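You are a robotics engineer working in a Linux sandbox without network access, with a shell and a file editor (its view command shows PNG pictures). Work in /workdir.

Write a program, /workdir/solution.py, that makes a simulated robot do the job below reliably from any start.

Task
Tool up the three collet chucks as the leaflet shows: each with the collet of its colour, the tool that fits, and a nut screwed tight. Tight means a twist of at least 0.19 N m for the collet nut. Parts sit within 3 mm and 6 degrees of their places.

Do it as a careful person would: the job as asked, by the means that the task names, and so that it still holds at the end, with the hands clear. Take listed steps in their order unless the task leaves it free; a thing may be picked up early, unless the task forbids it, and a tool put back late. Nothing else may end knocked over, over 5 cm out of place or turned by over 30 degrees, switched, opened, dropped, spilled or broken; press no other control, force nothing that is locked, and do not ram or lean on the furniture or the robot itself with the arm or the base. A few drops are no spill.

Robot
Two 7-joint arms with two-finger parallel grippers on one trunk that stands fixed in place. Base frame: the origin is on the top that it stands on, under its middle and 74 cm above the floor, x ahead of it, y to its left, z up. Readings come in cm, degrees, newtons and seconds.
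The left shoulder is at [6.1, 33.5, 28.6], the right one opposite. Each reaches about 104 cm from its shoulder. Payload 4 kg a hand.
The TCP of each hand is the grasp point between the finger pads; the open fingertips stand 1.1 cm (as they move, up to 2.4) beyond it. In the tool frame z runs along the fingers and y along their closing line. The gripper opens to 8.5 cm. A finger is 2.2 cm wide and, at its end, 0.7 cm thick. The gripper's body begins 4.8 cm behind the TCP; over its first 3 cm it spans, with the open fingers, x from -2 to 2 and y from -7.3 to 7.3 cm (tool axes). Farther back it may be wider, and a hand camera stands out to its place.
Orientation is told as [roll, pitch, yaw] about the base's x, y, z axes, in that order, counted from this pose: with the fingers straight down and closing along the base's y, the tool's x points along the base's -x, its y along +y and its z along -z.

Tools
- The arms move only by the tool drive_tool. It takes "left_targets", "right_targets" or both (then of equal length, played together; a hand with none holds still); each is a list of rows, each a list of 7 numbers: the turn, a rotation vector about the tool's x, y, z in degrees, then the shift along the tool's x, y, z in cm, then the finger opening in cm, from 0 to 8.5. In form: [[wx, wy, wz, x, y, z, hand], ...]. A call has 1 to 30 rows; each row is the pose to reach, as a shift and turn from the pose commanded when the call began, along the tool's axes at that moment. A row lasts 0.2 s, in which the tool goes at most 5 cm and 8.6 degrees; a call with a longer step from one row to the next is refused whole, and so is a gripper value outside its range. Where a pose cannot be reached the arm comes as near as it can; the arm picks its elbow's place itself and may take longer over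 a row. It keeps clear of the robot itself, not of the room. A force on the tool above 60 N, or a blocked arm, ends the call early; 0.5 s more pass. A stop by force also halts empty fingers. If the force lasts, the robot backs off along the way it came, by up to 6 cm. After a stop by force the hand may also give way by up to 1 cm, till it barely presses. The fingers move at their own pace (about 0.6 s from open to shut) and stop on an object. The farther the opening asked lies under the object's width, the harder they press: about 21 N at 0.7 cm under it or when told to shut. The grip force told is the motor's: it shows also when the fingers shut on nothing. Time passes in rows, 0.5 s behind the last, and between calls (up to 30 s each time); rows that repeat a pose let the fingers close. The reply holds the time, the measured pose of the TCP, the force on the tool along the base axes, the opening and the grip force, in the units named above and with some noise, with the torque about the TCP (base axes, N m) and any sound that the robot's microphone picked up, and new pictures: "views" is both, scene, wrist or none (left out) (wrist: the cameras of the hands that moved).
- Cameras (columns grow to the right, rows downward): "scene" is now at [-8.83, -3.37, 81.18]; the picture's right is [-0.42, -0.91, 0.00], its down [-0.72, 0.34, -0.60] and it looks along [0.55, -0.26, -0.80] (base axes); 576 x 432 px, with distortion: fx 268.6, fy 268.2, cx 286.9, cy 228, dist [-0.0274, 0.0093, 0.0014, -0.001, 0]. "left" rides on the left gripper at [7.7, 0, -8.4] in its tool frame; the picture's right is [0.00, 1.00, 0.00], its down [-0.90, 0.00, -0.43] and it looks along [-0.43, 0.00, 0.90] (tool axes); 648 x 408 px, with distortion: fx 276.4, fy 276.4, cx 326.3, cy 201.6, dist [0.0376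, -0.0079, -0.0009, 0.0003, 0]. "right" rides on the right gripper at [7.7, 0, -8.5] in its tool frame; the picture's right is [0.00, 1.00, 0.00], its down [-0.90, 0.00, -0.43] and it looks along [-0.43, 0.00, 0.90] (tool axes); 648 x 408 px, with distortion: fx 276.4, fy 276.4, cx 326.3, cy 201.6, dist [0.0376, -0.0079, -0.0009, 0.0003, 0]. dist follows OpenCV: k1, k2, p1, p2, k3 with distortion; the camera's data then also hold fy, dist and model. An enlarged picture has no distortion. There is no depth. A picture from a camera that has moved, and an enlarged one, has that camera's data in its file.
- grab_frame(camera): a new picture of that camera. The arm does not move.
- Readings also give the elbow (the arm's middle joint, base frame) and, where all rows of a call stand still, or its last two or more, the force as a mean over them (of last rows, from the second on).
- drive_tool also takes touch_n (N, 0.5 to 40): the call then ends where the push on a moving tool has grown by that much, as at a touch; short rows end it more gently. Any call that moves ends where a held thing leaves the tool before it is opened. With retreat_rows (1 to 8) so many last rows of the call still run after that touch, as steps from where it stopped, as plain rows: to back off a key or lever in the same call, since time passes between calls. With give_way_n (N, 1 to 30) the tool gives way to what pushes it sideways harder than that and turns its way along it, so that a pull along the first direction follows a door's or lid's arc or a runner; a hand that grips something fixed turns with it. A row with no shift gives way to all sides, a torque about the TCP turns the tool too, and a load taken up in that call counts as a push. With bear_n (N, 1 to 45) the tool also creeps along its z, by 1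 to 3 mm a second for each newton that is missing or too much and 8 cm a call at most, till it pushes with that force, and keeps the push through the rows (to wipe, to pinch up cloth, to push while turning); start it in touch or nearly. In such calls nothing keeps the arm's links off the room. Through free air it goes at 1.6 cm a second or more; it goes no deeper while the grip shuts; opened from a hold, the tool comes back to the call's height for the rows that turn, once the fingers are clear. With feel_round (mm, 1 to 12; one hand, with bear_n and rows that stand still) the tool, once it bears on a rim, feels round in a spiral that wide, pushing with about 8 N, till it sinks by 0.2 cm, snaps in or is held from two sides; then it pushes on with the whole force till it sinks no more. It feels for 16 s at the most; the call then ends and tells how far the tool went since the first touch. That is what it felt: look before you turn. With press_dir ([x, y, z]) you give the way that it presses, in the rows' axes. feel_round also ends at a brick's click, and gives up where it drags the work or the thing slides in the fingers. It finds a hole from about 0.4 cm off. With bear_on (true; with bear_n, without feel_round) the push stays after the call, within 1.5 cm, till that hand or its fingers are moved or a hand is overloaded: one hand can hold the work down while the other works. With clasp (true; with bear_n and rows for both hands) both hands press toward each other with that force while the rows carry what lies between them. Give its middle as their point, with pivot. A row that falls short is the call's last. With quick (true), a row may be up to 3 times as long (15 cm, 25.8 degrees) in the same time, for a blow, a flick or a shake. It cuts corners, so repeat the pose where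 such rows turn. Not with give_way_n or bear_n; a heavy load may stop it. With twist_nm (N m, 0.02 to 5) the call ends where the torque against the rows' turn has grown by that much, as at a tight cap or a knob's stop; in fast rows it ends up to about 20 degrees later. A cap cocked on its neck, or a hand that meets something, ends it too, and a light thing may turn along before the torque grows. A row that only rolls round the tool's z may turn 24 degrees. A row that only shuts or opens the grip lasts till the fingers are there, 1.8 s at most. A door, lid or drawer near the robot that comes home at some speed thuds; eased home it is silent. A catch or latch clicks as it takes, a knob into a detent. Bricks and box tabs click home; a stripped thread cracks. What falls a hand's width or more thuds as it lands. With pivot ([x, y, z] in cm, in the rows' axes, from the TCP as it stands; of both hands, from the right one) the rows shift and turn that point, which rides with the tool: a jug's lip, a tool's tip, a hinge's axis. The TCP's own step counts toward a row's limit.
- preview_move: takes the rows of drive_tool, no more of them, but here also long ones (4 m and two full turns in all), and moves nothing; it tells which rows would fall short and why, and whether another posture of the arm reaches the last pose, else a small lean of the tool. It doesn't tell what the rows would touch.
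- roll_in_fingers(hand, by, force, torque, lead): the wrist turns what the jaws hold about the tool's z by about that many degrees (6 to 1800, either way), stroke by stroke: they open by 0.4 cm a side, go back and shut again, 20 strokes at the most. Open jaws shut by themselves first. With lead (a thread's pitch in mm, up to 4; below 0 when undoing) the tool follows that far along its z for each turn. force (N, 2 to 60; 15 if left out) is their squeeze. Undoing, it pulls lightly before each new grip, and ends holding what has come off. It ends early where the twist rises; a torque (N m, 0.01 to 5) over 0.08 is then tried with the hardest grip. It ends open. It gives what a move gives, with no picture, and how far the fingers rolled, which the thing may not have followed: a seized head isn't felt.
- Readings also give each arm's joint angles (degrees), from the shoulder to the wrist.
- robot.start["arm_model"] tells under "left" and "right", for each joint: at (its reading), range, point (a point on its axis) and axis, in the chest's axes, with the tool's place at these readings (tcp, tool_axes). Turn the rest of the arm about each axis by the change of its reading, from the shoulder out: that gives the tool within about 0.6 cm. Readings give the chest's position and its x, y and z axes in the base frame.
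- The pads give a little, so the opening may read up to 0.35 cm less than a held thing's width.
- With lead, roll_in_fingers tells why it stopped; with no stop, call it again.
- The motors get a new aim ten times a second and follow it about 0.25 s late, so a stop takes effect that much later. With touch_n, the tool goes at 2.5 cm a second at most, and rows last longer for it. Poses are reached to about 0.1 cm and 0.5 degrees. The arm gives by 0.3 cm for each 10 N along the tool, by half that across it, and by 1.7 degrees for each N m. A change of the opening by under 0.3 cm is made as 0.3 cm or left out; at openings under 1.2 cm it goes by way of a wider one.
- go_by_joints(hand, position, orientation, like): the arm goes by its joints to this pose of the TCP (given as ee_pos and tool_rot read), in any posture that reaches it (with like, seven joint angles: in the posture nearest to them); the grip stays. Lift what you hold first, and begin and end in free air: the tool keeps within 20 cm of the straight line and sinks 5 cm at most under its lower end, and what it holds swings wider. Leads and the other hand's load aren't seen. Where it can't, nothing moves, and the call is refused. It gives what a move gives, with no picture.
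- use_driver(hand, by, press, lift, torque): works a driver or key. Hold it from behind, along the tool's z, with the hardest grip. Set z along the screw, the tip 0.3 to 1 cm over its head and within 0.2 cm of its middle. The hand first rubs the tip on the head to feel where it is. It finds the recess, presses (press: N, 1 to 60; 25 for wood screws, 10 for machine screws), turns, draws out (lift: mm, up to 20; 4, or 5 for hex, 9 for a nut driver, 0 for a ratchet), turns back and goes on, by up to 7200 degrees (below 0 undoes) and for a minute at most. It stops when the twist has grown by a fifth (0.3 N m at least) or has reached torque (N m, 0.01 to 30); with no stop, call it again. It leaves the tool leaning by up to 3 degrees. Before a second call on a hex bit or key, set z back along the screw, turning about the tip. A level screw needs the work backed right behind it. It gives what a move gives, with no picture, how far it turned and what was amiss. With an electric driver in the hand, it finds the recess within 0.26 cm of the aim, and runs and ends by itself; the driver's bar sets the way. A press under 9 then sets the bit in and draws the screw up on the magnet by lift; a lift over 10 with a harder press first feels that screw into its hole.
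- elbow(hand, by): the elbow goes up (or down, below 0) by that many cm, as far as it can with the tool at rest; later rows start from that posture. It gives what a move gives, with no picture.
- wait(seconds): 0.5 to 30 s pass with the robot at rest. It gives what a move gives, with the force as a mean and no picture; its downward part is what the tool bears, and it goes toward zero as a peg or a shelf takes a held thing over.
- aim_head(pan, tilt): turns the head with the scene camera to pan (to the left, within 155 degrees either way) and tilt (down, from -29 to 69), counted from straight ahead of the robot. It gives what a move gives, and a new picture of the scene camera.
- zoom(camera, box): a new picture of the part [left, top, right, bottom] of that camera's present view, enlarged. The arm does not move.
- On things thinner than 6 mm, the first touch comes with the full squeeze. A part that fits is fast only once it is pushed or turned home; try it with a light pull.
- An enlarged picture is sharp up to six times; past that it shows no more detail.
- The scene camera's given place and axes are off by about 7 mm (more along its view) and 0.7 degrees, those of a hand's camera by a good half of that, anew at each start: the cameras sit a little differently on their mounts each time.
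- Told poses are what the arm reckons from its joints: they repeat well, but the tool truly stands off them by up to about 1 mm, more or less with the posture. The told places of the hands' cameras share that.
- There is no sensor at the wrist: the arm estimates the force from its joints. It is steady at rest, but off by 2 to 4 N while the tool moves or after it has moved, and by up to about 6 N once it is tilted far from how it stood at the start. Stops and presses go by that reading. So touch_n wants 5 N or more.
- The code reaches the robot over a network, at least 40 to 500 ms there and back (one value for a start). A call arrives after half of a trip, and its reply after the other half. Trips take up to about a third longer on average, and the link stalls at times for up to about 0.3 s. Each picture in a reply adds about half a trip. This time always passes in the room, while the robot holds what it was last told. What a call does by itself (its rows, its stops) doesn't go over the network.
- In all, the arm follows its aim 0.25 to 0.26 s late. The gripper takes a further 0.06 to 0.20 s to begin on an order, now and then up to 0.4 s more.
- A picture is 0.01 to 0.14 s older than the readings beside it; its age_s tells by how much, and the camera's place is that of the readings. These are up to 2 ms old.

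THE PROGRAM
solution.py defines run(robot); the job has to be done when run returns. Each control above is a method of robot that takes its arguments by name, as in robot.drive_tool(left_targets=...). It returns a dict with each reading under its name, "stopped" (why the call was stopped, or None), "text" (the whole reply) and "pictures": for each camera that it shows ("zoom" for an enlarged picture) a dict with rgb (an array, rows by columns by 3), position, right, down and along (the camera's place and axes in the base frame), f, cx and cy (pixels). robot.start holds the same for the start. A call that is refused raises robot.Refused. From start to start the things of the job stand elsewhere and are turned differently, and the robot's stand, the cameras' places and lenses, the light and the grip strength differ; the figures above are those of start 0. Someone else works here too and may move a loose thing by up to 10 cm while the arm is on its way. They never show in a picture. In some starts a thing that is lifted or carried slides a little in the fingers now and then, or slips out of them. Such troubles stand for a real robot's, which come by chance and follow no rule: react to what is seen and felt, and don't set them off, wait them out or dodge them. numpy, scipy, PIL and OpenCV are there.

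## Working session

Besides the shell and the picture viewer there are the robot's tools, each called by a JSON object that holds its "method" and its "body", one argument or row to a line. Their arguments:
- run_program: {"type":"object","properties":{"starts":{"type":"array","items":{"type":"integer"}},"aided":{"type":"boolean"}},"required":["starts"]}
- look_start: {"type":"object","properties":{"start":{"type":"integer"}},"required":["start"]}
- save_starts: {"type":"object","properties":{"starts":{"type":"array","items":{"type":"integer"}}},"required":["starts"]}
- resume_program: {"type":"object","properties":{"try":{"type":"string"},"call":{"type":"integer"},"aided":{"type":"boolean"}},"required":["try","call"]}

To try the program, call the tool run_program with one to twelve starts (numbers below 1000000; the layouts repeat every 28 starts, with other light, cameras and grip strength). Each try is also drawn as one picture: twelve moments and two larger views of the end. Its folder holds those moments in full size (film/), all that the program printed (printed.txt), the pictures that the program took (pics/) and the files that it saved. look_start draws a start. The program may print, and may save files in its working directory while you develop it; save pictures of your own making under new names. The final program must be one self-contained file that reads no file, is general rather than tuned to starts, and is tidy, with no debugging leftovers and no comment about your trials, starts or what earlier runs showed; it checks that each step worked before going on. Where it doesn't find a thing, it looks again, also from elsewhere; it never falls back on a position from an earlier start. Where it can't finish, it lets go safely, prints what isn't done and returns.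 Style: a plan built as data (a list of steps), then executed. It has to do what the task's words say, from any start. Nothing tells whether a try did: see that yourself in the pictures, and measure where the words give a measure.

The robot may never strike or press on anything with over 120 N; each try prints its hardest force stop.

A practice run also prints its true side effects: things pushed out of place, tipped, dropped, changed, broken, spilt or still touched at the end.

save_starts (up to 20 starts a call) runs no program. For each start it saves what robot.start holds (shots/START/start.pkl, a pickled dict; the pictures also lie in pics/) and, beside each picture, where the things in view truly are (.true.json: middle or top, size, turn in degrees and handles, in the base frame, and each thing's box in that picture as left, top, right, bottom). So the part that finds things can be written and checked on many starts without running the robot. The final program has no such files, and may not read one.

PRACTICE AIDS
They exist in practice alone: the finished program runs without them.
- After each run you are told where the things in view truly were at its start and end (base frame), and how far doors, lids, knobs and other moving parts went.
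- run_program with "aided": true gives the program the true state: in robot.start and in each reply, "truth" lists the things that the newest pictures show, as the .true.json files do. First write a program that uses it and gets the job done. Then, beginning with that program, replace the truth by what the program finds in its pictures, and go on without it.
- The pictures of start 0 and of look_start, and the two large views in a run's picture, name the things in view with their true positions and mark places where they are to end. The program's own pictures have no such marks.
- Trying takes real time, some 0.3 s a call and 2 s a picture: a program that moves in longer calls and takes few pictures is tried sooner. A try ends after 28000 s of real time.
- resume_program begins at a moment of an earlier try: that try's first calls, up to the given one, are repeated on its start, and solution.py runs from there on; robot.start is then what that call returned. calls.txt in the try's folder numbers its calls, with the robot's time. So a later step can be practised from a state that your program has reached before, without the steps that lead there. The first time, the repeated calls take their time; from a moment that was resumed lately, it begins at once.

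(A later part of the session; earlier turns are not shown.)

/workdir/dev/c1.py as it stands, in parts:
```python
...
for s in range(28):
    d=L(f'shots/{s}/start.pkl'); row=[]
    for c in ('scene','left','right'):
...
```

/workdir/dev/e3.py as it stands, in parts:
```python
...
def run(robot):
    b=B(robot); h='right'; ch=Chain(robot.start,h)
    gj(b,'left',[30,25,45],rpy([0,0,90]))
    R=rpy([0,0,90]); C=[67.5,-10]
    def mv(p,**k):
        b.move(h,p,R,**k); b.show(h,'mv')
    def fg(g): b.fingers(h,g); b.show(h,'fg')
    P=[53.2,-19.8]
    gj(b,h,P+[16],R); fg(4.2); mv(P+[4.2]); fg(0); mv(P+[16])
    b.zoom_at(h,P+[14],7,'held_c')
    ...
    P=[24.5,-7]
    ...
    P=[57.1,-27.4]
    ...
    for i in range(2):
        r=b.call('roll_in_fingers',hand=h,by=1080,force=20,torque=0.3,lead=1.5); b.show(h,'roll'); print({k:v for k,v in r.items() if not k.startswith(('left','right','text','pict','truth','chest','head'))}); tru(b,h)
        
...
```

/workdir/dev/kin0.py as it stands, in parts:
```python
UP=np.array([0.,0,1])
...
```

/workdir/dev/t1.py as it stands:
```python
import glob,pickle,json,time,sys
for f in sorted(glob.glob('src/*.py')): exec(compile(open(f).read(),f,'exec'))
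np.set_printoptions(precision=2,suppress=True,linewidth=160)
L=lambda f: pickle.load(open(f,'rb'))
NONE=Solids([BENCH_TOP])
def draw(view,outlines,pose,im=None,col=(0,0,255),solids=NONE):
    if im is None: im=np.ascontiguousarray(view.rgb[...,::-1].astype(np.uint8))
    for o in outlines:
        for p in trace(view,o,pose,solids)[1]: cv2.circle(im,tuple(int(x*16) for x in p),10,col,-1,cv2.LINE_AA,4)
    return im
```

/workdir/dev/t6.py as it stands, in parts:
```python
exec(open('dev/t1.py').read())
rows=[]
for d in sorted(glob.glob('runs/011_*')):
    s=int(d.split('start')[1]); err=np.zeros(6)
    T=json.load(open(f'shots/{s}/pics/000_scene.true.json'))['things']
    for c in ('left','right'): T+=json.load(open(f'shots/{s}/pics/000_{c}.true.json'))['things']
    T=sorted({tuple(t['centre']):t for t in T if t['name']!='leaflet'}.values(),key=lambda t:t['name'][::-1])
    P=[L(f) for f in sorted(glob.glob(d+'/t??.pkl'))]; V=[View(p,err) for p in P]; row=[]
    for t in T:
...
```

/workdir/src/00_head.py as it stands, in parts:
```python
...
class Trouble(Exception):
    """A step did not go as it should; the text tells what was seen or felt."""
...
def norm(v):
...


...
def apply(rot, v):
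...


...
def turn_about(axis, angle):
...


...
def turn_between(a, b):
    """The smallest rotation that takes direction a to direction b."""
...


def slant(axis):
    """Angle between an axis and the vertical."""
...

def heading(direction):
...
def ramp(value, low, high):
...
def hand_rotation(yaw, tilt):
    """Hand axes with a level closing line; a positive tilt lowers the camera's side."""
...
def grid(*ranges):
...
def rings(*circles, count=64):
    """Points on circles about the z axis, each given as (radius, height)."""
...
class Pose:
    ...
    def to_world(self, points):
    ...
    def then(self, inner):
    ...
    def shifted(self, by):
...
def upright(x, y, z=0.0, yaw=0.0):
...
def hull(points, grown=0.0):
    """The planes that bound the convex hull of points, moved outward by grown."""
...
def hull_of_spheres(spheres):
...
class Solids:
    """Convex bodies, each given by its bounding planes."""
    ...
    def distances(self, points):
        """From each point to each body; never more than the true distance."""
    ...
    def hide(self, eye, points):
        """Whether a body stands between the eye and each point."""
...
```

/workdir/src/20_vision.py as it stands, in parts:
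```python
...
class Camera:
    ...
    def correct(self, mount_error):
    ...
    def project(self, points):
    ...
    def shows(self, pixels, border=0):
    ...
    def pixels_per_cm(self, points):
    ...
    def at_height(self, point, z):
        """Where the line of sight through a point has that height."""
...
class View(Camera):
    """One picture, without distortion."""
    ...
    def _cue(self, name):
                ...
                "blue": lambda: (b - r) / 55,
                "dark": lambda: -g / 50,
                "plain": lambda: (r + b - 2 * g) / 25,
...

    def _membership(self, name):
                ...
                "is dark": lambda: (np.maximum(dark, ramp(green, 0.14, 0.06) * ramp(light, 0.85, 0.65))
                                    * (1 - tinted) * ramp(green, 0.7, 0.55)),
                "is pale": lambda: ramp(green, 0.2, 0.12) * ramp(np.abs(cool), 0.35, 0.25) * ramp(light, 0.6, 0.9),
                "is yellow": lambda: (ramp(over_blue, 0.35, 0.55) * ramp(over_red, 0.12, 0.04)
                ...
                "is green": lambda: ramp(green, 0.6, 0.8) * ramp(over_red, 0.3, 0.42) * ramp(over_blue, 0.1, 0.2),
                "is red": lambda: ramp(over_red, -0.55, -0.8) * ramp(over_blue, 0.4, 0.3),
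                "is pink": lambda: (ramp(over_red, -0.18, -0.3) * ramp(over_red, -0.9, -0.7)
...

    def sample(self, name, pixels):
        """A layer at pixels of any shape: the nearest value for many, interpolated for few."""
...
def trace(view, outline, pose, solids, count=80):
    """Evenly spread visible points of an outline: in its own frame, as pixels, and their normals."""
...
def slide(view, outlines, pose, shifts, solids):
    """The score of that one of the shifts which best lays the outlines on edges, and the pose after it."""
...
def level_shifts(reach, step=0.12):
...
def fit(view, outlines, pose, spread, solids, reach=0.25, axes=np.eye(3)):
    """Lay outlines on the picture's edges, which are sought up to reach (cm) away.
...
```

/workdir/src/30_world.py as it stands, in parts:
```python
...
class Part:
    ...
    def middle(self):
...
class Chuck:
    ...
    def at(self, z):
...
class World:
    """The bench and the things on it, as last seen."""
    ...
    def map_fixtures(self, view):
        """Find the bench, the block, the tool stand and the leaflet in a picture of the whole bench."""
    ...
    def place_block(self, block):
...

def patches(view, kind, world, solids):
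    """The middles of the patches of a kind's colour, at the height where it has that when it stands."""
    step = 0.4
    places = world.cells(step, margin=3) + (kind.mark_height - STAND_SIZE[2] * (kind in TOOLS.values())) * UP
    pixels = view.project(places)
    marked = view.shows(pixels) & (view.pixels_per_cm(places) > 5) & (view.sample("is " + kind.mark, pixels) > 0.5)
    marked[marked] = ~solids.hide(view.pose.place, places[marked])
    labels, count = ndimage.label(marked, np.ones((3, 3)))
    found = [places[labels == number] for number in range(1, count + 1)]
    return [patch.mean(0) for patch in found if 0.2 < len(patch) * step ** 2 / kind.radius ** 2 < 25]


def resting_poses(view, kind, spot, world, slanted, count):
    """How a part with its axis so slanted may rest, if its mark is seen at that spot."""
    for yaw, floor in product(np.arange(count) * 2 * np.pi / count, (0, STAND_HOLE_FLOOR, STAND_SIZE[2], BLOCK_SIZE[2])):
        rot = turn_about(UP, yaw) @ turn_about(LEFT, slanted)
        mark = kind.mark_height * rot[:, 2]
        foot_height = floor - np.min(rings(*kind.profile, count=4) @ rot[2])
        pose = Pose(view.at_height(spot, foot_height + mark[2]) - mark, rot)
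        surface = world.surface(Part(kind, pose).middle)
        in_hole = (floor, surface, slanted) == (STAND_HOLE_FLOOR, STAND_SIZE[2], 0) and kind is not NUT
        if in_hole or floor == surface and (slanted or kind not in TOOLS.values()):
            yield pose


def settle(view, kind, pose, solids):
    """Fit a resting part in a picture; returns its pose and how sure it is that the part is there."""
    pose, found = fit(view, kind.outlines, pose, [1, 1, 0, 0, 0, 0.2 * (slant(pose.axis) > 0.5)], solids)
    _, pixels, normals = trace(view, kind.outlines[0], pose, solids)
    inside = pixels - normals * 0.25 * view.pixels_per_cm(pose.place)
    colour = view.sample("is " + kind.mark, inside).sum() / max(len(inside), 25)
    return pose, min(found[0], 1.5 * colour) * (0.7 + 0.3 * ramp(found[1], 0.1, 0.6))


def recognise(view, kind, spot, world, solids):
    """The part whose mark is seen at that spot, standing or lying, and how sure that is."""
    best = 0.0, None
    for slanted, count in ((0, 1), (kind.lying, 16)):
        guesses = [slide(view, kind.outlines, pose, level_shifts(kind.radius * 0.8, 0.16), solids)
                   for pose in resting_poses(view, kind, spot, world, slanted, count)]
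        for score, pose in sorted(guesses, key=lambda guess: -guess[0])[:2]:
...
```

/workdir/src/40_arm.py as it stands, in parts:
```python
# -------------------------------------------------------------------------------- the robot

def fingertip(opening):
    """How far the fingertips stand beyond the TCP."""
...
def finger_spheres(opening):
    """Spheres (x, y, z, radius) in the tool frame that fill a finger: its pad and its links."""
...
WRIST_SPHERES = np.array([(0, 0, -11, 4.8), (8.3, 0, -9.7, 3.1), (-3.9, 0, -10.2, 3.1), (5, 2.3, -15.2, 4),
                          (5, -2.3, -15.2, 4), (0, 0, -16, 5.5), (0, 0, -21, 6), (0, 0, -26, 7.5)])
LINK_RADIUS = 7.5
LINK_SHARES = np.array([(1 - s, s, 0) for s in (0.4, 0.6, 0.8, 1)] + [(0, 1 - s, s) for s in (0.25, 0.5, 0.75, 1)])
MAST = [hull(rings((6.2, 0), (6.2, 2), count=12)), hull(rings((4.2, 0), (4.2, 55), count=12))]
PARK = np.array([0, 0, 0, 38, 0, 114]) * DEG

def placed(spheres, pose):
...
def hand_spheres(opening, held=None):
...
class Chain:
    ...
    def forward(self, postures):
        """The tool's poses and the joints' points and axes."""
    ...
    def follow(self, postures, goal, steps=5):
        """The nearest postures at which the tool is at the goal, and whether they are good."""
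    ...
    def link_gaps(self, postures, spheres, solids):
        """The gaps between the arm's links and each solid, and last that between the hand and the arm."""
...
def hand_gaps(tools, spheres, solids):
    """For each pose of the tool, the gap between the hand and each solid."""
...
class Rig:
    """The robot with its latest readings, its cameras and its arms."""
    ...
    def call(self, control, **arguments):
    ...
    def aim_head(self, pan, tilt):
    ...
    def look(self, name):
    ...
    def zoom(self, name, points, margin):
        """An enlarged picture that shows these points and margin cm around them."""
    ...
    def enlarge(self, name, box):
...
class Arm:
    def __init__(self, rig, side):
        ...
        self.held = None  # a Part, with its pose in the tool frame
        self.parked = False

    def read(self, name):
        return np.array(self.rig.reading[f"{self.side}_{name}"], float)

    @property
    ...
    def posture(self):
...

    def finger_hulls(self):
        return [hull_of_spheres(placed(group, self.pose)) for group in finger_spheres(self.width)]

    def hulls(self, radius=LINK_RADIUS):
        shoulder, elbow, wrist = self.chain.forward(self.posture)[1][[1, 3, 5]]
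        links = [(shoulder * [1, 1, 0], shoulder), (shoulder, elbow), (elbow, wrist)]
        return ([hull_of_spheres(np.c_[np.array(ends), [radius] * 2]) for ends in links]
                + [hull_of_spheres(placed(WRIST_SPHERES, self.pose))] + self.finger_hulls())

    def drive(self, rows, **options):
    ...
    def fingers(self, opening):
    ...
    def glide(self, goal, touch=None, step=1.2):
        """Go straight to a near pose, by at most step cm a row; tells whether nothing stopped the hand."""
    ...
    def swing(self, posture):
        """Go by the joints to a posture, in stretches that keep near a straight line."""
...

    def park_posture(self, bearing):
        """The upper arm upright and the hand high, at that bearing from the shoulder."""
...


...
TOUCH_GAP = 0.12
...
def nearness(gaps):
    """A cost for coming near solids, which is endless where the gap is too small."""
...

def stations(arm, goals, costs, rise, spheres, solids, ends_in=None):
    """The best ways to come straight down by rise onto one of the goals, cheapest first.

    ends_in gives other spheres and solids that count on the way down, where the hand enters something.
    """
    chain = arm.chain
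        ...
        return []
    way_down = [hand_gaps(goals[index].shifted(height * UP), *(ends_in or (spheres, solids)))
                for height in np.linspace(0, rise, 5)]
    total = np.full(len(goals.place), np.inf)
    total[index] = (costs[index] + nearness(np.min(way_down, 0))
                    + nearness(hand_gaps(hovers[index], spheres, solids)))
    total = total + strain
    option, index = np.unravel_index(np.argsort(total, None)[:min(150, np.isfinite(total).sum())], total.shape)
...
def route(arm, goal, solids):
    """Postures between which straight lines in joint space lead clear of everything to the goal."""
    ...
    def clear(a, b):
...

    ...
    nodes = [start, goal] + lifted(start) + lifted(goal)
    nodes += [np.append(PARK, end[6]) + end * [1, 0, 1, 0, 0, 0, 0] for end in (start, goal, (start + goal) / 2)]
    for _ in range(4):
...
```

View /workdir/pics/a.png

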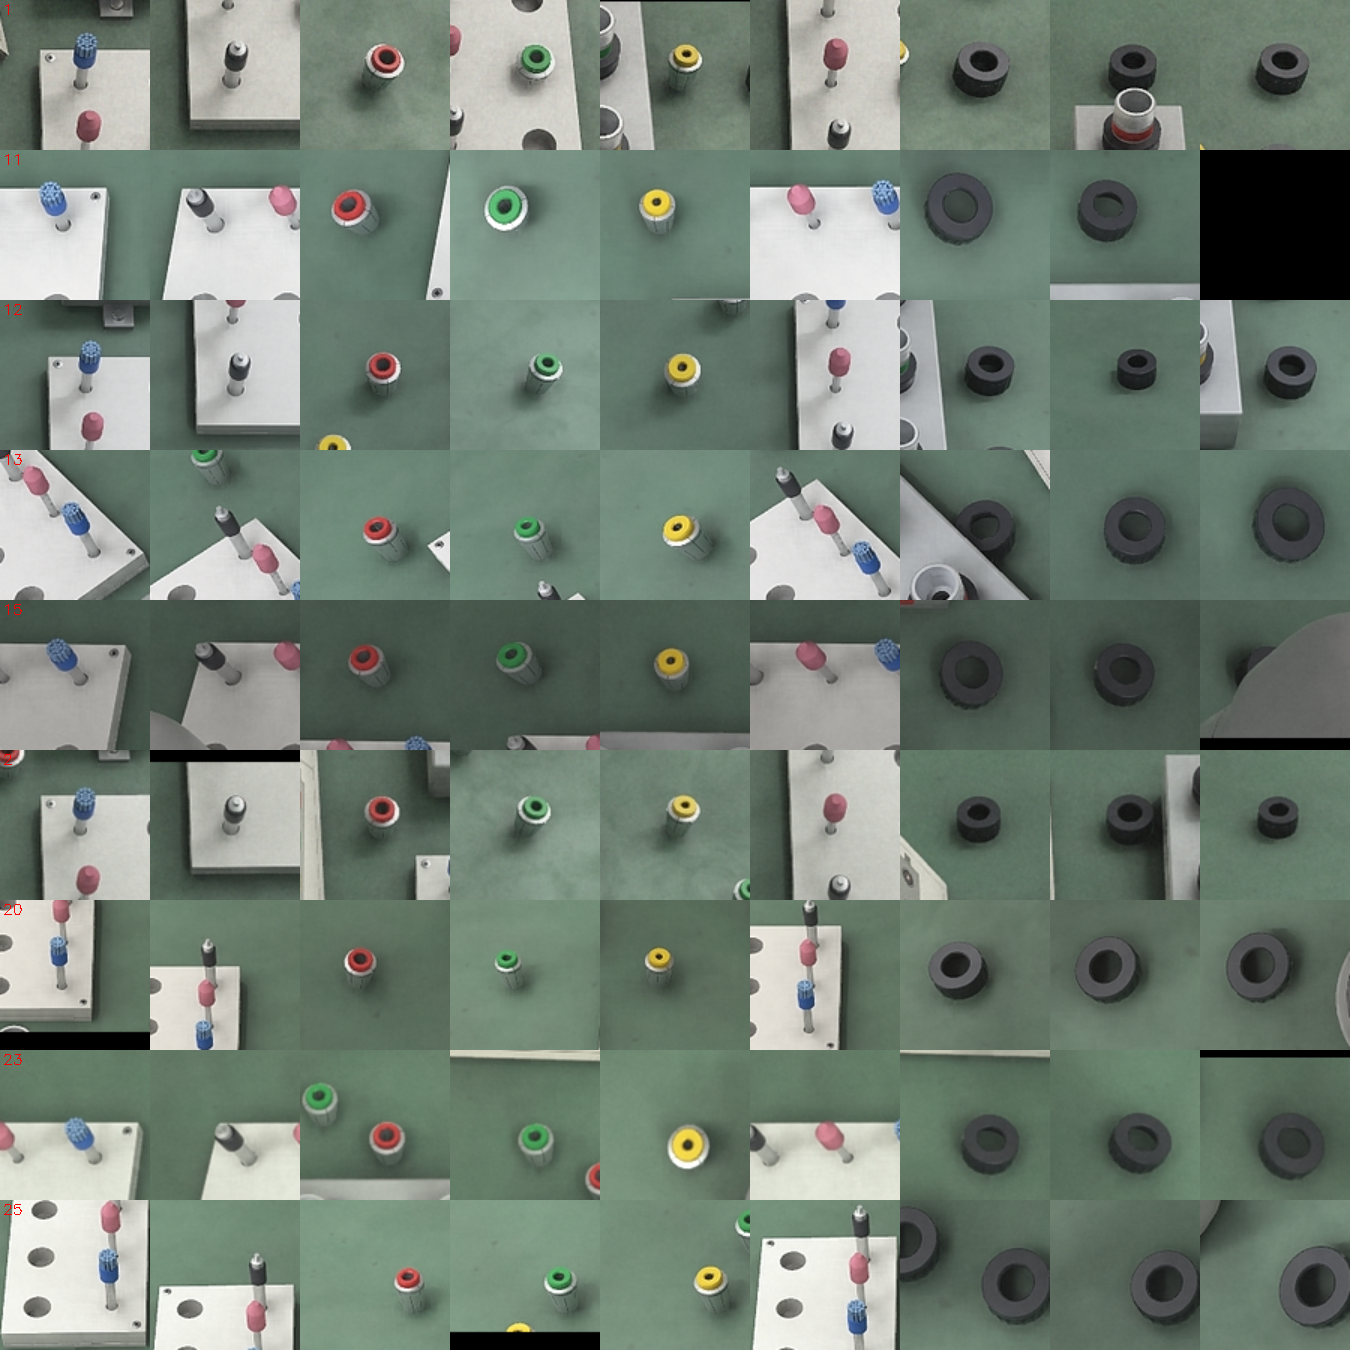

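```bash
cd /workdir; python3 - <<'E'
s=open('src/20_vision.py').read()
s=s.replace('"dark": lambda: -g / 50,','"dark": lambda: (r + b - 2.5 * g) / 40,')
s=s.replace('''* (1 - tinted) * ramp(green, 0.7, 0.55)),
                "is pale"''','''* (1 - tinted) * ramp(green, 0.7, 0.55) * ramp(green, -0.4, -0.25)),
                "is pale"''')
s=s.replace('ramp(over_red, -0.55, -0.8) * ramp(over_blue, 0.4, 0.3)','ramp(over_red, -0.35, -0.7) * ramp(over_blue, 0.4, 0.3) * ramp(over_blue, -0.2, -0.1)')
open('src/20_vision.py','w').write(s)

s=open('src/30_world.py').read()
s=s[:s.index('def patches(')]+'''def patches(view, kind, world, solids):
    """The middles of the patches of a kind's colour, at the height where it has that when it stands."""
    step = 0.3
    places = world.cells(step, margin=3)
    places[..., 2] = np.maximum(places[..., 2] + 1, kind.mark_height)
    pixels = view.project(places)
    marked = view.shows(pixels) & (view.pixels_per_cm(places) > 5) & (view.sample("is " + kind.mark, pixels) > 0.5)
    marked[marked] = ~solids.hide(view.pose.place, places[marked])
    labels = ndimage.label(marked, np.ones((3, 3)))[0]
    found = [places[box][labels[box] == number] for number, box in enumerate(ndimage.find_objects(labels), 1)]
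    return [patch.mean(0) for patch in found if 0.3 < len(patch) * step ** 2 / kind.radius ** 2 < 25]


def resting_poses(view, kind, spot, world, fallen):
    """The ways in which a part may stand, or lie, if its mark is seen at that spot."""
    for yaw in np.arange(0, 360, 20 if fallen else 360) * DEG:
        rot = turn_about(UP, yaw) @ turn_about(LEFT, kind.lying * fallen)
        mark = kind.mark_height * rot[:, 2]
        for floor in (0, STAND_HOLE_FLOOR, STAND_SIZE[2], BLOCK_SIZE[2]):
            foot_height = floor - np.min(rings(*kind.profile, count=4) @ rot[2])
            pose = Pose(view.at_height(spot, foot_height + mark[2]) - mark, rot)
            surface = world.surface(Part(kind, pose).middle)
            in_hole = (floor, surface) == (STAND_HOLE_FLOOR, STAND_SIZE[2]) and kind is not NUT and not fallen
            if in_hole or floor == surface and (fallen or kind not in TOOLS.values()):
                yield pose


def certainty(view, part, found, solids):
    """How sure it is that a fitted part is there: by its edges, and by its colour, which ends at them."""
    _, pixels, normals = trace(view, part.kind.outlines[0], part.pose, solids)
    scale = normals * view.pixels_per_cm(part.middle)
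    inside, outside = (view.sample("is " + part.kind.mark, pixels + depth * scale) for depth in (-0.2, 0.35))
    colour = np.sum(inside - outside) / max(len(pixels), 25)
    return min(found[0], 2 * colour) * (0.7 + 0.3 * ramp(found[1], 0.1, 0.6))


def settle(view, kind, pose, solids, reach):
    """Fit a resting part that is within reach of that pose; returns how sure that is, and the part."""
    pose = slide(view, kind.outlines, pose, level_shifts(reach), solids)[1]
    pose, found = fit(view, kind.outlines, pose, [1, 1, 0, 0, 0, 0.2 * (slant(pose.axis) > 0.5)], solids)
    return certainty(view, Part(kind, pose), found, solids), Part(kind, pose)


def recognise(view, kind, spot, world, solids, fallen):
    """How sure it is that a part of this kind stands, or lies, at that spot, and the part."""
    guesses = [slide(view, kind.outlines, pose, level_shifts(kind.radius, 0.2), solids)
               for pose in resting_poses(view, kind, spot, world, fallen)]
    guesses = sorted((guess for guess in guesses if guess[0] > 0.3), key=lambda guess: -guess[0])
    fitted = [settle(view, kind, pose, solids, 0.25) for _, pose in guesses[:3]]
    fitted = [(sure - 0.02 * rank, part) for rank, (sure, part) in enumerate(fitted)
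              if solids.distances(part.pose.to_world([0, 0, kind.mark_height])).min() > 0.6 * kind.radius]
    return max(fitted, key=lambda guess: guess[0], default=(0.0, None))


'''
open('src/30_world.py','w').write(s)

s=open('src/40_arm.py').read()
a=s.index('    def park_posture'); b=s.index('# ------',a)
s=s[:a].rstrip('\n')+'\n\n\n'+s[b:]
s=s.replace('''        self.parked = False

    def read''','''        self.parked = False
        # At home the upper arm is upright and the hand is high, at the bearing that it has at the start.
        self.home = np.array([heading(self.pose.place - self.chain.shoulder) * self.chain.axes[0, 2], *PARK, self.posture[6]])

    def read''')
s=s.replace("PARK = np.array([0, 0, 0, 38, 0, 114]) * DEG","PARK = np.array([0, 0, 38, 0, 114]) * DEG")
s=s.replace("nodes += [np.append(PARK, end[6]) + end * [1, 0, 1, 0, 0, 0, 0] for end in","nodes += [np.array([end[0], *PARK, end[6]]) for end in")
s=s.replace('''    def finger_hulls(self):
        return [hull_of_spheres(placed(group, self.pose)) for group in finger_spheres(self.width)]

    def hulls(self, radius=LINK_RADIUS):
        shoulder, elbow, wrist = self.chain.forward(self.posture)[1][[1, 3, 5]]
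        links = [(shoulder * [1, 1, 0], shoulder), (shoulder, elbow), (elbow, wrist)]
        return ([hull_of_spheres(np.c_[np.array(ends), [radius] * 2]) for ends in links]
                + [hull_of_spheres(placed(WRIST_SPHERES, self.pose))] + self.finger_hulls())
''','''    def finger_hulls(self, tool):
        return [hull_of_spheres(placed(group, tool)) for group in finger_spheres(self.width)]

    def hulls(self, posture):
        tool, joints, _ = self.chain.forward(posture)
        links = np.c_[[self.chain.shoulder * [1, 1, 0], *joints[[1, 3, 5]]], [4.8, 4.8, 6, 6]]
        return ([hull_of_spheres(links[i:i + 2]) for i in range(3)]
                + [hull_of_spheres(placed(WRIST_SPHERES, tool))] + self.finger_hulls(tool))
''')
s=s.replace('''def stations(arm, goals, costs, rise, spheres, solids, ends_in=None):
    """The best ways to come straight down by rise onto one of the goals, cheapest first.

    ends_in gives other spheres and solids that count on the way down, where the hand enters something.
    """''','''def stations(arm, goals, costs, rise, spheres, solids):
    """The best ways to come straight down by rise onto one of the goals, cheapest first."""''')
s=s.replace('''    way_down = [hand_gaps(goals[index].shifted(height * UP), *(ends_in or (spheres, solids)))
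                for height in np.linspace(0, rise, 5)]
    total = np.full(len(goals.place), np.inf)
    total[index] = (costs[index] + nearness(np.min(way_down, 0))
                    + nearness(hand_gaps(hovers[index], spheres, solids)))
''','''    total = np.full(len(goals.place), np.inf)
    total[index] = costs[index] + nearness(descent_gaps(goals[index], rise, spheres, solids))
''')
s=s.replace('''def stations(''','''def descent_gaps(goals, rise, spheres, solids):
    heights = np.linspace(0, rise, int(rise / 1.5) + 1)
    return np.min([hand_gaps(goals.shifted(height * UP), spheres, solids) for height in heights], 0)


def stations(''')
s=s.replace("hull(rings((4.2, 0), (4.2, 55), count=12))]","hull(rings((3.5, 0), (3.5, 30), count=12))]")
open('src/40_arm.py','w').write(s)
E
cat > src/50_job.py <<'E'
# ---------------------------------------------------------------------------------- the job

YAWS = np.arange(0, 360, 15) * DEG
HOVER = 7.0        # from this far above its grasp the hand looks at a part
PLAY = 1.6         # how much wider than a part the fingers open
TOUCH_N = 8.0
TIGHTEN_NM = 0.3
SURE = 0.55
KINDS = [*COLLETS.values(), *TOOLS.values(), NUT]


def cheapest(options):
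    return sorted(options, key=lambda station: station.cost)


def lowest_fingertip(tools, width):
    """The height of the lowest corner of the fingertips for each pose of the tool."""
    corners = grid([-1.1, 1.1], [-width / 2 - 0.7, width / 2 + 0.7], [fingertip(width)])
    return tools.place[..., 2] + np.min(tools.rot[..., 2, :] @ corners.T, -1)


def grasps(part, tilt, floor):
    """Poses of the hand round a part, tilted that much from the part's axis, with their costs."""
    kind, axis = part.kind, part.pose.axis
    rot = turn_about(UP, heading(axis)) @ turn_about(LEFT, slant(axis)) @ hand_rotation(YAWS, tilt)
    rot = rot[(np.abs(rot[:, 2, 1]) < 0.2) & (rot[:, 2, 2] < -0.3)]
    reach = kind.bite - fingertip(kind.grip_width)
    tools = Pose(part.pose.to_world([0, 0, kind.grip_height]) + reach * rot[..., 2], rot)
    lift = np.maximum(floor + 0.3 - lowest_fingertip(tools, kind.grip_width), 0)
    return tools.shifted(lift[:, None] * UP), 2 * slant(-tools.axis) ** 2 + 3 * lift


class Job:
    def __init__(self, robot):
        self.rig, self.world = Rig(robot), World()
        self.arms = self.rig.arms
        self.overview = None
        self.sightings = []  # (camera's name, its view, chuck's number, pixel)

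    def chuck(self, colour):
        return next(chuck for chuck in self.world.chucks if chuck.colour == colour)

    # ------------------------------------------------------------------------- moving about

    def obstacles(self, arm, without=()):
        """What an arm has to keep clear of. One arm works at a time; the other waits at home."""
        other = next(other for other in self.arms if other is not arm)
        return Solids(self.world.hulls(without, cautious=True) + MAST + other.hulls(other.home))

    def hiders(self, camera, without=()):
        """What may stand in a camera's way."""
        robot = [arm.finger_hulls(arm.pose) if arm.side == camera else arm.hulls(arm.posture) for arm in self.arms]
        return Solids(self.world.hulls(without) + MAST + sum(robot, []))

    def go(self, arm, posture):
        for stop in route(arm, posture, self.obstacles(arm)):
            arm.swing(stop)

    def park(self, but=None):
        for arm in self.arms:
            if arm is not but and not arm.parked:
                self.go(arm, np.append(arm.home[:6], arm.posture[6]))
                arm.parked = True

    def travel(self, options, opening=None):
        """Take an arm to the first of these stations that it can get to."""
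        trouble = Trouble("no arm reaches there")
        for station in options[:6]:
            arm, held = station.arm, station.arm.held
            self.park(but=arm)
            if opening and abs(opening - arm.opening) > 0.3:
                arm.fingers(opening)
            try:
                self.go(arm, station.posture)
                return station
            except Trouble as latest:
                trouble = latest
                if held:
                    self.check_grip(arm)
        raise trouble

    def viewpoints(self, arm, target, distance, tilts):
        """Poses of the hand in which its camera looks straight at the target, with their costs."""
        yaw, tilt = grid(YAWS, np.array(tilts) * DEG).T
        rot, mount = hand_rotation(yaw, tilt), self.rig.mounts[arm.side]
        return Pose(target - apply(rot, mount.place + distance * mount.axis), rot), tilt ** 2

    # ------------------------------------------------------------------- getting to know the bench

    def map_bench(self):
        """Lift both arms out of the head's view and find the fixtures and the chucks' colours."""
        for arm in self.arms:
            if not arm.parked:
                arm.swing(arm.home)
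                arm.parked = True
        trouble = None
        for pan, tilt in ((0, 60), (-20, 55), (20, 55)):
            self.overview = self.rig.aim_head(pan, tilt)
            try:
                block = self.world.map_fixtures(self.overview)
                self.world.chucks = [Chuck("", place) for place in block.to_world(CHUCK_ROW)]
                self.world.place_block(block)
                view = self.rig.zoom("scene", block.to_world(CHUCK_ROW), 6)
                self.sightings.clear()
                if self.sight_chucks("scene", view, 1.5) < 2:
                    raise Trouble("the chucks are not in view")
                self.adjust()
                return self.read_bands(view)
            except Trouble as latest:
                trouble = latest
        raise trouble

    def read_bands(self, view):
        view.correct(self.rig.mount_errors["scene"])

        def band(chuck, colour):
            points = chuck.place + BAND
            near = np.argsort(norm(points - view.pose.place))[:len(points) // 3]
            return view.sample("is " + colour, view.project(points[near])).mean()

        order = max(permutations(COLLETS), key=lambda order: sum(map(band, self.world.chucks, order)))
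        if sorted(map(band, self.world.chucks, order))[1] < 0.2:
            raise Trouble("the colours of the chucks can't be told")
        for chuck, colour in zip(self.world.chucks, order):
            chuck.colour = colour

    def find_chuck(self, camera, view, chuck, reach):
        """Where a picture shows a chuck's flange, or None."""
        solids = self.hiders(camera, without=(chuck, "block", "bench"))
        pose = slide(view, FLANGE, Pose(chuck.place), level_shifts(reach, 0.2), solids)[1]
        pose = slide(view, FLANGE, pose, level_shifts(0.5, 0.1), solids)[1]
        pose, found = fit(view, FLANGE, pose, [1, 1, 0, 0, 0, 0], solids)
        return pose.place if found[0] > 0.6 else None

    def sight_chucks(self, camera, view, reach):
        places = [self.find_chuck(camera, view, chuck, reach) for chuck in self.world.chucks]
        seen = [(camera, view, number, view.project(place)) for number, place in enumerate(places) if place is not None]
        self.sightings += seen
        return len(seen)

    def adjust(self):
        """Find the block's pose and the errors of the cameras' mounts that fit all sightings best."""
        errors, block = self.rig.mount_errors, self.world.block
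        spread = np.array([[0.7, 0.7, 1.0] + [0.7 * DEG] * 3] + [[0.4] * 3 + [0.4 * DEG] * 3] * 2)

        def misfit(x):
            errors.update(zip(errors, x[3:].reshape(3, 6) * spread))
            self.world.place_block(block.then(upright(x[0], x[1], 0, x[2] / 10)))
            rest = [x[3:]]
            for camera, view, number, pixel in self.sightings:
                view.correct(errors[camera])
                place = self.world.chucks[number].place
                off = (view.project(place) - pixel) / view.pixels_per_cm(place) / 0.04
                rest.append(off / (1 + off @ off / 9) ** 0.25)
            return np.concatenate(rest)

        misfit(least_squares(misfit, np.append([0, 0, 0], list(errors.values()) / spread)).x)

    def calibrate(self, side):
        """Look at the chucks from several sides, to learn how the hand's camera sits on its mount."""
        arm = next(arm for arm in self.arms if arm.side == side)
        goals, costs = self.viewpoints(arm, self.world.block.to_world(CHUCK_ROW[1]), 24, (-30, -15, 0, 10))
        good = 0
        for _ in range(4):
            options = stations(arm, goals, costs, 0, hand_spheres(8.5), self.obstacles(arm))
            options = [station for station in options if station.cost < (3.5 if good > 2 else 7)]
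            if options:
                taken = self.travel(options, 8.5).goal
                costs = np.where(goals.rot[:, :, 1] @ taken.rot[:, 1] > np.cos(70 * DEG), np.inf, costs)
                good += self.sight_chucks(side, self.rig.look(side), self.world.doubt + 0.7) > 1
                self.adjust()
        if good < 2:
            raise Trouble(f"the {side} camera could not be calibrated")
        self.overview.correct(self.rig.mount_errors["scene"])
        self.world.map_fixtures(self.overview)
        self.world.doubt = 0.8

    # ------------------------------------------------------------------------ finding the parts

    def missing(self):
        """The kinds of which fewer parts are known than the chucks take."""
        known = self.world.loose + [part for chuck in self.world.chucks for part in chuck.parts]
        known = [part.kind for part in known + [arm.held for arm in self.arms if arm.held]]
        return [kind for kind in KINDS if known.count(kind) < (len(self.world.chucks) if kind is NUT else 1)]

    def scan(self, camera, views):
        """Take note of the missing parts that show in these pictures; doubtful ones are enlarged first."""
        for fallen in (False, True):
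            solids = self.hiders(camera)
            found = [recognise(view, kind, spot, self.world, solids, fallen)
                     for view, kind in product(views, self.missing())
                     for spot in patches(view, kind, self.world, solids)]
            for sure, part in sorted(found, key=lambda guess: -guess[0])[:20]:
                if sure < 0.35 or part.kind not in self.missing():
                    continue
                solids, mark = self.hiders(camera), part.pose.to_world([0, 0, part.kind.mark_height])
                if solids.hide(views[0].pose.place, mark) and solids.distances(mark).min() < 0.5:
                    continue
                if sure < 0.8 or fallen:
                    view = self.rig.zoom(camera, part.points, 2)
                    sure, part = recognise(view, part.kind, mark, self.world, solids, fallen)
                if sure > SURE + 0.1 * fallen:
                    self.world.loose.append(part)

    def in_sight(self, camera, solids, cells):
        pixels = camera.project(cells)
        return camera.shows(pixels, 8) & (camera.pixels_per_cm(cells) > 1.8) & ~solids.hide(camera.pose.place, cells)

    def survey(self):
        """Find all loose parts anew: with the head's camera, then with the hands' where that can't see."""
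        self.park()
        self.world.loose = []
        head, cells = self.rig.camera("scene"), self.world.cells(2.5, margin=-2).reshape(-1, 3) + UP
        pixels, size = head.project(cells), head.size * 0.3
        low, high = np.maximum(pixels.min(0) - 8, 0), np.minimum(pixels.max(0) + 8, head.size)
        corners = grid(*(np.linspace(a, b - s, int(np.ceil((b - a - s) / (0.82 * s))) + 1)
                         for a, b, s in zip(low, high, size)))
        self.scan("scene", [self.rig.enlarge("scene", [*corner, *(corner + size)]) for corner in corners
                            if np.all((pixels > corner) & (pixels < corner + size), 1).any()])
        if self.missing():
            solids = self.hiders("scene")
            seen = np.all([self.in_sight(head, solids, cells + shift) for shift in rings((2, 0), count=4)], 0)
            free = solids.distances(cells)[:, 1:].min(1) > 1
            self.search(cells[free], np.where(seen[free], 0.01, 1.0))

    def search(self, cells, chances):
        """Look with the hands' cameras at the likeliest cells, till nothing is missing."""
        chances = chances / (1 + (norm(cells - self.world.block.place) / 35) ** 4)
        for _ in range(16):
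            if not self.missing():
                return
            target = cells[np.argmax((norm(cells[:, None] - cells) < 8) @ chances * (chances > 0))]
            options = []
            for arm, distance in product(self.arms, (28, 40)):
                goals, costs = self.viewpoints(arm, target, distance, (-50, -25, 0, 20))
                solids = Solids(self.world.hulls() + MAST + [other.hulls(other.home)[0] for other in self.arms])
                near = norm(cells - target) < 16
                gain = np.array([chances[near] @ self.in_sight(self.rig.camera(arm.side, goals[i]), solids, cells[near])
                                 for i in range(len(costs))]) / chances[near].sum()
                costs = np.where(gain > 0.1, costs + 6 * (1 - gain), np.inf)
                options += stations(arm, goals, costs, 0, hand_spheres(8.5), self.obstacles(arm))
            if options:
                side = self.travel(cheapest(options), 8.5).arm.side
                view = self.rig.look(side)
                self.scan(side, [view])
                chances[self.in_sight(view, self.hiders(side), cells) & (view.pixels_per_cm(cells) > 6)] *= 0.003
            chances[norm(cells - target) < (4 if options else 9)] *= 0.003

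    # --------------------------------------------------------------------------- taking a part

    def floor_under(self, part):
        """What the fingertips have to stay above when they take this part."""
        if any(norm((part.middle - chuck.place)[:2]) < 1.5 for chuck in self.world.chucks):
            return part.kind.floor
        return max(part.points[:, 2].min(), self.world.surface(part.middle))

    def placings(self, arm, held, chuck, solids):
        """Stations from which the held part goes straight down into the chuck, as far as the fingers allow."""
        kind = held.kind
        height = NUT_START if kind is NUT else kind.seat
        goals = Pose(chuck.at(height + 0.05), turn_about(UP, YAWS)).then(held.pose.undone())
        short = max(kind.floor + 0.25 - lowest_fingertip(goals, kind.grip_width).min(), 0)
        rise = chuck.top + 2.5 - height - short
        return stations(arm, goals.shifted(short * UP), np.full(len(YAWS), 2 * short), rise,
                        hand_spheres(kind.grip_width + PLAY), solids)

    def plan_take(self, parts, chuck):
        """One of the parts and the stations for taking it, such that the same grasp serves at the chuck."""
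        best, solids = (np.inf, None, []), {arm: self.obstacles(arm) for arm in self.arms}
        for tilt in np.array([0, -7, 7, -14, 14, -22, 22, -30, 30, -38, 38, -45, 45, -52, -58, -66, -75]) * DEG:
            for part, arm in product(parts, self.arms):
                extra = 2.5 * abs(tilt) + 0.4 * arm.parked
                goals, costs = grasps(part, tilt, self.floor_under(part))
                if not len(costs) or extra + costs.min() + 1.5 > best[0]:
                    continue
                takes = stations(arm, goals, costs, HOVER, hand_spheres(part.kind.grip_width + PLAY), solids[arm])
                if takes and extra + takes[0].cost < best[0]:
                    held = Part(part.kind, takes[0].goal.undone().then(part.pose))
                    puts = self.placings(arm, held, chuck, solids[arm])
                    if puts and extra + takes[0].cost + puts[0].cost < best[0]:
                        best = extra + takes[0].cost + puts[0].cost, part, takes
        if not best[2]:
            raise Trouble(f"the {parts[0].kind.name} is out of reach")
        return best[1:]

    def look_again(self, arm, part, reach):
        """Measure a loose part from close by. If it isn't there, it is forgotten and sought around."""
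        view = self.rig.zoom(arm.side, part.points, reach + 0.5)
        sure, seen = settle(view, part.kind, part.pose, self.hiders(arm.side, without=[part]), reach)
        if sure > SURE - 0.1:
            part.pose = seen.pose
            return True
        self.world.loose.remove(part)
        self.scan(arm.side, [self.rig.look(arm.side)])
        return False

    def take(self, kind, chuck):
        """Pick up a loose part of this kind; returns the arm that holds it."""
        for _ in range(6):
            if not any(part.kind is kind for part in self.world.loose):
                self.survey()
            parts = [part for part in self.world.loose if part.kind is kind]
            if not parts:
                raise Trouble(f"no {kind.name} was found")
            part, options = self.plan_take(parts, chuck)
            station = self.travel(options, kind.grip_width + PLAY)
            arm, planned = station.arm, part.pose
            grasp = planned.undone().then(station.goal)
            if not self.look_again(arm, part, 1.6):
                continue
            goal = part.pose.then(grasp)
            if (norm(goal.place - station.goal.place) > 1.2
                    or descent_gaps(goal[None], HOVER, arm.spheres, self.obstacles(arm)).min() < TOUCH_GAP / 2):
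                continue
            arm.glide(goal.shifted(HOVER * UP))
            if arm.glide(goal, TOUCH_N, step=0.5) and self.look_again(arm, part, 0.6):
                if norm(part.pose.then(grasp).place - arm.pose.place) > 0.1:
                    arm.glide(part.pose.then(grasp), TOUCH_N, step=0.2)
                if self.grip(arm, part):
                    arm.glide(arm.pose.shifted(HOVER * UP), step=0.8)
                    self.check_grip(arm)
                    return arm
            arm.rise(HOVER)
        raise Trouble(f"the {kind.name} could not be taken")

    def grip(self, arm, part):
        kind = part.kind
        arm.fingers(0)
        if abs(arm.width - kind.grip_width + 0.1) > 0.4:
            arm.fingers(kind.grip_width + PLAY)
            return False
        pose = arm.pose.undone().then(part.pose)
        arm.held = Part(kind, pose.shifted(-pose.to_world([0, 0, kind.grip_height]) * LEFT))
        self.world.loose.remove(part)
        return True

    def check_grip(self, arm):
        kind = arm.held.kind
        if arm.width < 0.45 * kind.grip_width:
            arm.held = None
            raise Trouble(f"the {kind.name} slipped out of the fingers")

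    # ---------------------------------------------------------------------- putting it in a chuck

    def measure_held(self, arm, view, chuck):
        """Measure how the part sits in the fingers, where it may have slid or swung."""
        kind, hand = arm.held.kind, arm.pose
        solids = Solids(self.world.hulls())
        pose = hand.then(arm.held.pose)
        pose, found = fit(view, kind.outlines, pose, [0.1, 0.1, 0.03, 0.01, 0.01, 0], solids, axes=hand.rot)
        arm.held = Part(kind, hand.undone().then(pose))

    def align(self, arm, chuck, height):
        """Bring the held part upright onto the chuck's axis, with its foot at that height."""
        for _ in range(6):
            self.check_grip(arm)
            part = Part(arm.held.kind, arm.pose.then(arm.held.pose))
            view = self.rig.zoom(arm.side, np.vstack([part.points, chuck.place + FLANGE[0].points]), 0.6)
            self.measure_held(arm, view, chuck)
            pose = arm.pose.then(arm.held.pose)
            self.world.loose.append(Part(part.kind, pose))
            place = self.find_chuck(arm.side, view, chuck, 0.6)
            self.world.loose.pop()
            if place is None:
                raise Trouble(f"the {chuck.colour} chuck is not in view")
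            wanted = Pose(np.append(place[:2], height), turn_between(pose.axis, UP) @ pose.rot)
            off = wanted.place - pose.place
            if norm(off[:2]) < 0.035 and abs(off[2]) < 0.3 and slant(pose.axis) < 0.7 * DEG:
                return
            arm.glide(wanted.then(arm.held.pose.undone()), step=0.4)

    def insert(self, arm, chuck):
        kind = arm.held.kind
        self.travel(self.placings(arm, arm.held, chuck, self.obstacles(arm)))
        for _ in range(4):
            self.align(arm, chuck, chuck.top + 0.6)
            foot = arm.pose.then(arm.held.pose).place[2]
            depth = min(foot - (NUT_START if kind is NUT else kind.seat) - 0.05,
                        lowest_fingertip(arm.pose, kind.grip_width) - kind.floor - 0.2)
            goal = arm.pose.shifted(-depth * UP)
            arm.glide(goal, TOUCH_N, step=0.2)
            self.check_grip(arm)
            if arm.pose.place[2] - goal.place[2] < (0.25 if kind is NUT else 0.4 * depth):
                arm.held = None
                arm.fingers(kind.grip_width + PLAY)
                arm.rise(HOVER - 2)
                return
            arm.glide(goal.shifted(depth * UP), step=0.5)
        raise Trouble(f"the {kind.name} does not go into the {chuck.colour} chuck")

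    def inspect(self, arm, chuck, kind):
        """The part of that kind as the hand's camera sees it on the chuck's axis, or None."""
        known = [part for part in chuck.parts if part.kind is kind]
        view = self.rig.zoom(arm.side, np.array([chuck.at(BLOCK_SIZE[2]), chuck.at(kind.seat + kind.length + 1)]), 3)
        place = self.find_chuck(arm.side, view, chuck, 0.6)
        place = chuck.place if place is None else place
        solids = self.hiders(arm.side, without=known)
        guesses = [slide(view, kind.outlines, upright(*place[:2], kind.seat + high), np.outer([-0.1, 0, 0.1], UP), solids)
                   for high in np.arange(-0.3, 3, 0.3)]
        pose = max(guesses, key=lambda guess: guess[0])[1]
        pose, found = fit(view, kind.outlines, pose, [0.02, 0.02, 1, 0.01, 0.01, 0], solids)
        return Part(kind, pose) if found[0] > 0.45 else None

    def put(self, colour, kind):
        """Put a part into the chuck of that colour and see that it sits there."""
        chuck = self.chuck(colour)
        arm = self.take(kind, chuck)
        self.insert(arm, chuck)
        part = self.inspect(arm, chuck, kind)
        if part is None:
            raise Trouble(f"the {kind.name} did not stay in the {colour} chuck")
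        high = part.pose.place[2] - (NUT_START if kind is NUT else kind.seat)
        if high > 0.25:
            self.world.loose.append(part)
            raise Trouble(f"the {kind.name} sits {high:.1f} cm high in the {colour} chuck")
        chuck.parts.append(part)

    # ------------------------------------------------------------------------------- screwing

    def screwings(self, arm, chuck):
        """Stations over a nut, dearer where the elbow's swing with the strokes brings it near something."""
        nut, solids, spheres = chuck.parts[-1], self.obstacles(arm), hand_spheres(NUT.grip_width + PLAY)
        goals, costs = grasps(Part(NUT, Pose(chuck.at(nut.pose.place[2]))), 0, NUT.floor)
        for station in stations(arm, goals, costs, HOVER, spheres, solids):
            postures, gaps = np.tile(station.posture, (2, 1)), []
            for angle in np.arange(0, 100, 10) * DEG:
                rolled = station.goal.then(Pose(np.zeros((2, 3)), turn_about(UP, [angle, -angle])))
                postures = arm.chain.follow(postures, rolled)[0]
                gaps.append(arm.chain.link_gaps(postures, spheres, solids).min(0))
            yield station._replace(cost=station.cost + 0.3 * np.sum(np.maximum(10 - np.min(gaps, 0), 0))
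                                   + abs(station.posture[6]))

    def screw(self, colour):
        """Screw the nut down till the twist is reached, and see that it is down."""
        chuck = self.chuck(colour)
        options = cheapest(station for arm in self.arms for station in self.screwings(arm, chuck))
        station = self.travel(options, NUT.grip_width + PLAY)
        arm = station.arm
        place = self.find_chuck(arm.side, self.rig.zoom(arm.side, chuck.place + FLANGE[0].points, 1.5), chuck, 0.6)
        goal = station.goal if place is None else station.goal.shifted(place - chuck.place)
        arm.glide(goal.shifted(HOVER * UP))
        if not arm.glide(goal, TOUCH_N, step=0.5):
            arm.rise(HOVER)
            raise Trouble(f"the fingers met something over the {colour} chuck")
        arm.glide(goal)
        for _ in range(4):
            reply = self.rig.call("roll_in_fingers", hand=arm.side, by=1800, force=20, torque=TIGHTEN_NM, lead=THREAD_LEAD_MM)
            if reply["stopped"]:
                break
        arm.fingers(NUT.grip_width + PLAY)
        arm.rise(HOVER - 2)
        nut = self.inspect(arm, chuck, NUT)
        if "twist" not in str(reply["stopped"]) or nut is None or nut.pose.place[2] > NUT.seat + 0.25:
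            raise Trouble(f"the nut of the {colour} chuck did not screw down")
        chuck.parts[-1] = nut

    # ------------------------------------------------------------------------------- recovering

    def recover(self):
        for arm in self.arms:
            if arm.held:
                arm.held = None
                arm.fingers(6)

    def finish(self):
        self.park()


E
cat > src/60_plan.py <<'E'
# --------------------------------------------------------------------------------- the plan

# A step belongs to the chuck of its colour, or to the whole job; it needs the earlier steps of both.
Step = namedtuple("Step", "text colour action arguments")

PLAN = [
    Step("map the bench", None, Job.map_bench, ()),
    *(Step(f"calibrate the {side} camera", None, Job.calibrate, (side,)) for side in ("left", "right")),
    Step("find the parts", None, Job.survey, ()),
    *(Step(f"put the {kinds[colour].name} into the {colour} chuck", colour, Job.put, (colour, kinds[colour]))
      for kinds in (COLLETS, TOOLS) for colour in COLLETS),
    *(step for colour in COLLETS for step in (
        Step(f"set a nut on the {colour} chuck", colour, Job.put, (colour, NUT)),
        Step(f"screw the nut of the {colour} chuck tight", colour, Job.screw, (colour,)))),
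    Step("take the hands away", None, Job.finish, ()),
]
TRIES = 4


def carry_out(job, step):
    for _ in range(TRIES):
        try:
            step.action(job, *step.arguments)
            return True
        except Trouble as trouble:
            print(f"{step.text}: {trouble}")
            job.recover()
    return False


def run(robot):
    job, undone = Job(robot), []
    for step in PLAN:
        blocked = any(earlier.colour in (None, step.colour) for earlier in undone)
        if blocked or not carry_out(job, step):
            undone.append(step)
    print("Not done: " + "; ".join(step.text for step in undone) if undone else "All three chucks are tooled up.")
E
cat > dev/t5.py <<'E'
exec(open('dev/t1.py').read())
class Fake:
    def __init__(s,st): s.start=st
for d in sorted(glob.glob('runs/011_*')):
    s=int(d.split('start')[1]); sc=L(d+'/sc.pkl'); err=np.zeros(6); v=View(sc,err); t0=time.time()
    T=json.load(open(f'shots/{s}/pics/000_scene.true.json'))['things']
    for c in ('left','right'): T+=json.load(open(f'shots/{s}/pics/000_{c}.true.json'))['things']
    T=list({tuple(t['centre']):t for t in T if t['name']!='leaflet'}.values())
    job=Job(Fake(L(f'shots/{s}/start.pkl'))); job.rig.reading=sc['read']; w=job.world
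    b=w.map_fixtures(v); w.chucks=[Chuck('',0) for i in range(3)]; w.place_block(b)
    S=job.hiders('scene'); F=[]
    for f in sorted(glob.glob(d+'/t??.pkl')):
        v=View(L(f),err); F+=[recognise(v,k,sp,w,S,False) for k in KINDS for sp in patches(v,k,w,S)]
    F=[f for f in F if f[0]>.3]
    out=[];used=[]
    for t in T:
        m=[(su,p) for su,p in F if p.kind.name in t['name'] and norm(p.middle-t['centre'])<3.9]; used+=m
        out.append('%s:%s'%(t['name'][:3],'%.2f%s'%max((su,'' if abs(p.middle[2]-t['centre'][2])<.1 else 'Z') for su,p in m) if m else 'MISS%s'%t['centre'][:2]))
    print(s,'%.1fs'%(time.time()-t0),*out,'FALSE',[(p.kind.name[:4],round(float(su),2),p.middle.round().tolist()) for su,p in F if not any(p is q for _,q in used)][:4])
E
python3 dev/t5.py
```

```text
1 3.6s yel:1.00 gri:1.00 gre:0.93 deb:0.52 red:0.82 edg:1.00 col:MISS[60.0, -25.3] col:MISS[80.6, -11.2] col:MISS[71.2, -26.9] FALSE [('edge', 0.44, [23.0, -13.0, 4.0])]
11 3.7s yel:1.00 gri:1.00 gre:1.00 deb:0.70 red:1.00 edg:1.00 col:MISS[10.0, -13.7] col:MISS[31.9, -14.9] FALSE [('edge', 0.36, [16.0, 26.0, 4.0])]
12 3.6s yel:0.98 gri:1.00 gre:1.00 deb:0.79 red:0.96 edg:0.95 col:MISS[62.3, -19.6] col:MISS[99.4, -5.5] col:MISS[51.1, -19.4] FALSE [('edge', 0.35, [34.0, -14.0, 4.0])]
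13 3.8s yel:0.89 gri:1.00 gre:1.00 deb:0.86 red:0.85 edg:1.00 col:MISS[30.9, 14.5] col:MISS[21.4, -1.4] col:MISS[4.6, -15.3] FALSE []
15 3.7s yel:1.00 gri:1.00 gre:1.00 deb:0.78 red:1.00 edg:1.00 col:MISS[10.8, -8.3] col:MISS[22.7, -14.7] col:MISS[16.2, -41.4] FALSE []
2 3.8s yel:1.00 gri:0.93 gre:0.66 deb:MISS[25.5, -7.0] red:1.00 edg:0.78 col:MISS[71.3, 1.7] col:MISS[58.1, -2.6] col:MISS[91.5, -11.1] FALSE [('edge', 0.37, [19.0, -13.0, 4.0]), ('edge', 0.35, [14.0, -13.0, 4.0]), ('edge', 0.32, [14.0, -13.0, 4.0])]
20 3.9s yel:0.84 gri:1.00 gre:1.00 deb:0.56 red:1.00 edg:1.00 col:MISS[29.9, 23.8] col:MISS[8.5, 19.7] col:MISS[2.1, 10.4] FALSE [('edge', 0.43, [73.0, 14.0, 4.0]), ('edge', 0.4, [67.0, 14.0, 4.0])]
23 3.9s yel:1.00 gri:1.00 gre:1.00 deb:0.56 red:1.00 edg:1.00 col:MISS[31.0, -13.5] col:MISS[26.5, -28.9] col:MISS[15.1, -20.2] FALSE []
25 4.0s yel:0.89 gri:1.00 gre:0.89 deb:1.00 red:0.79 edg:1.00 col:MISS[10.6, 9.9] col:MISS[13.2, 16.8] col:MISS[0.3, 21.7] FALSE [('edge', 0.36, [65.0, 10.0, 4.0]), ('edge', 0.34, [70.0, 10.0, 4.0])]
6 4.0s yel:1.00 gri:1.00 gre:1.00 deb:1.00 red:MISS[45.2, -32.3] edg:0.97 col:MISS[58.1, 1.9] col:MISS[68.4, -25.9] col:MISS[85.6, -10.0] FALSE []
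7 3.8s yel:1.00 gri:0.90 gre:1.00 deb:MISS[25.5, -7.0] red:1.00 edg:0.74 col:MISS[71.2, -12.1] col:MISS[70.0, 0.2] col:MISS[81.4, -24.7] FALSE [('edge', 0.43, [24.0, -13.0, 4.0]), ('edge', 0.4, [18.0, -13.0, 4.0]), ('edge', 0.4, [18.0, -13.0, 4.0]), ('edge', 0.32, [13.0, -13.0, 4.0])]
9 3.6s yel:1.00 gri:1.00 gre:0.73 deb:0.91 red:0.99 edg:0.90 col:MISS[69.6, -24.4] col:MISS[97.0, -5.1] col:MISS[88.2, -10.5] FALSE [('edge', 0.37, [22.0, -13.0, 4.0]), ('edge', 0.33, [33.0, -13.0, 4.0]), ('edge', 0.35, [28.0, -13.0, 4.0])]
```

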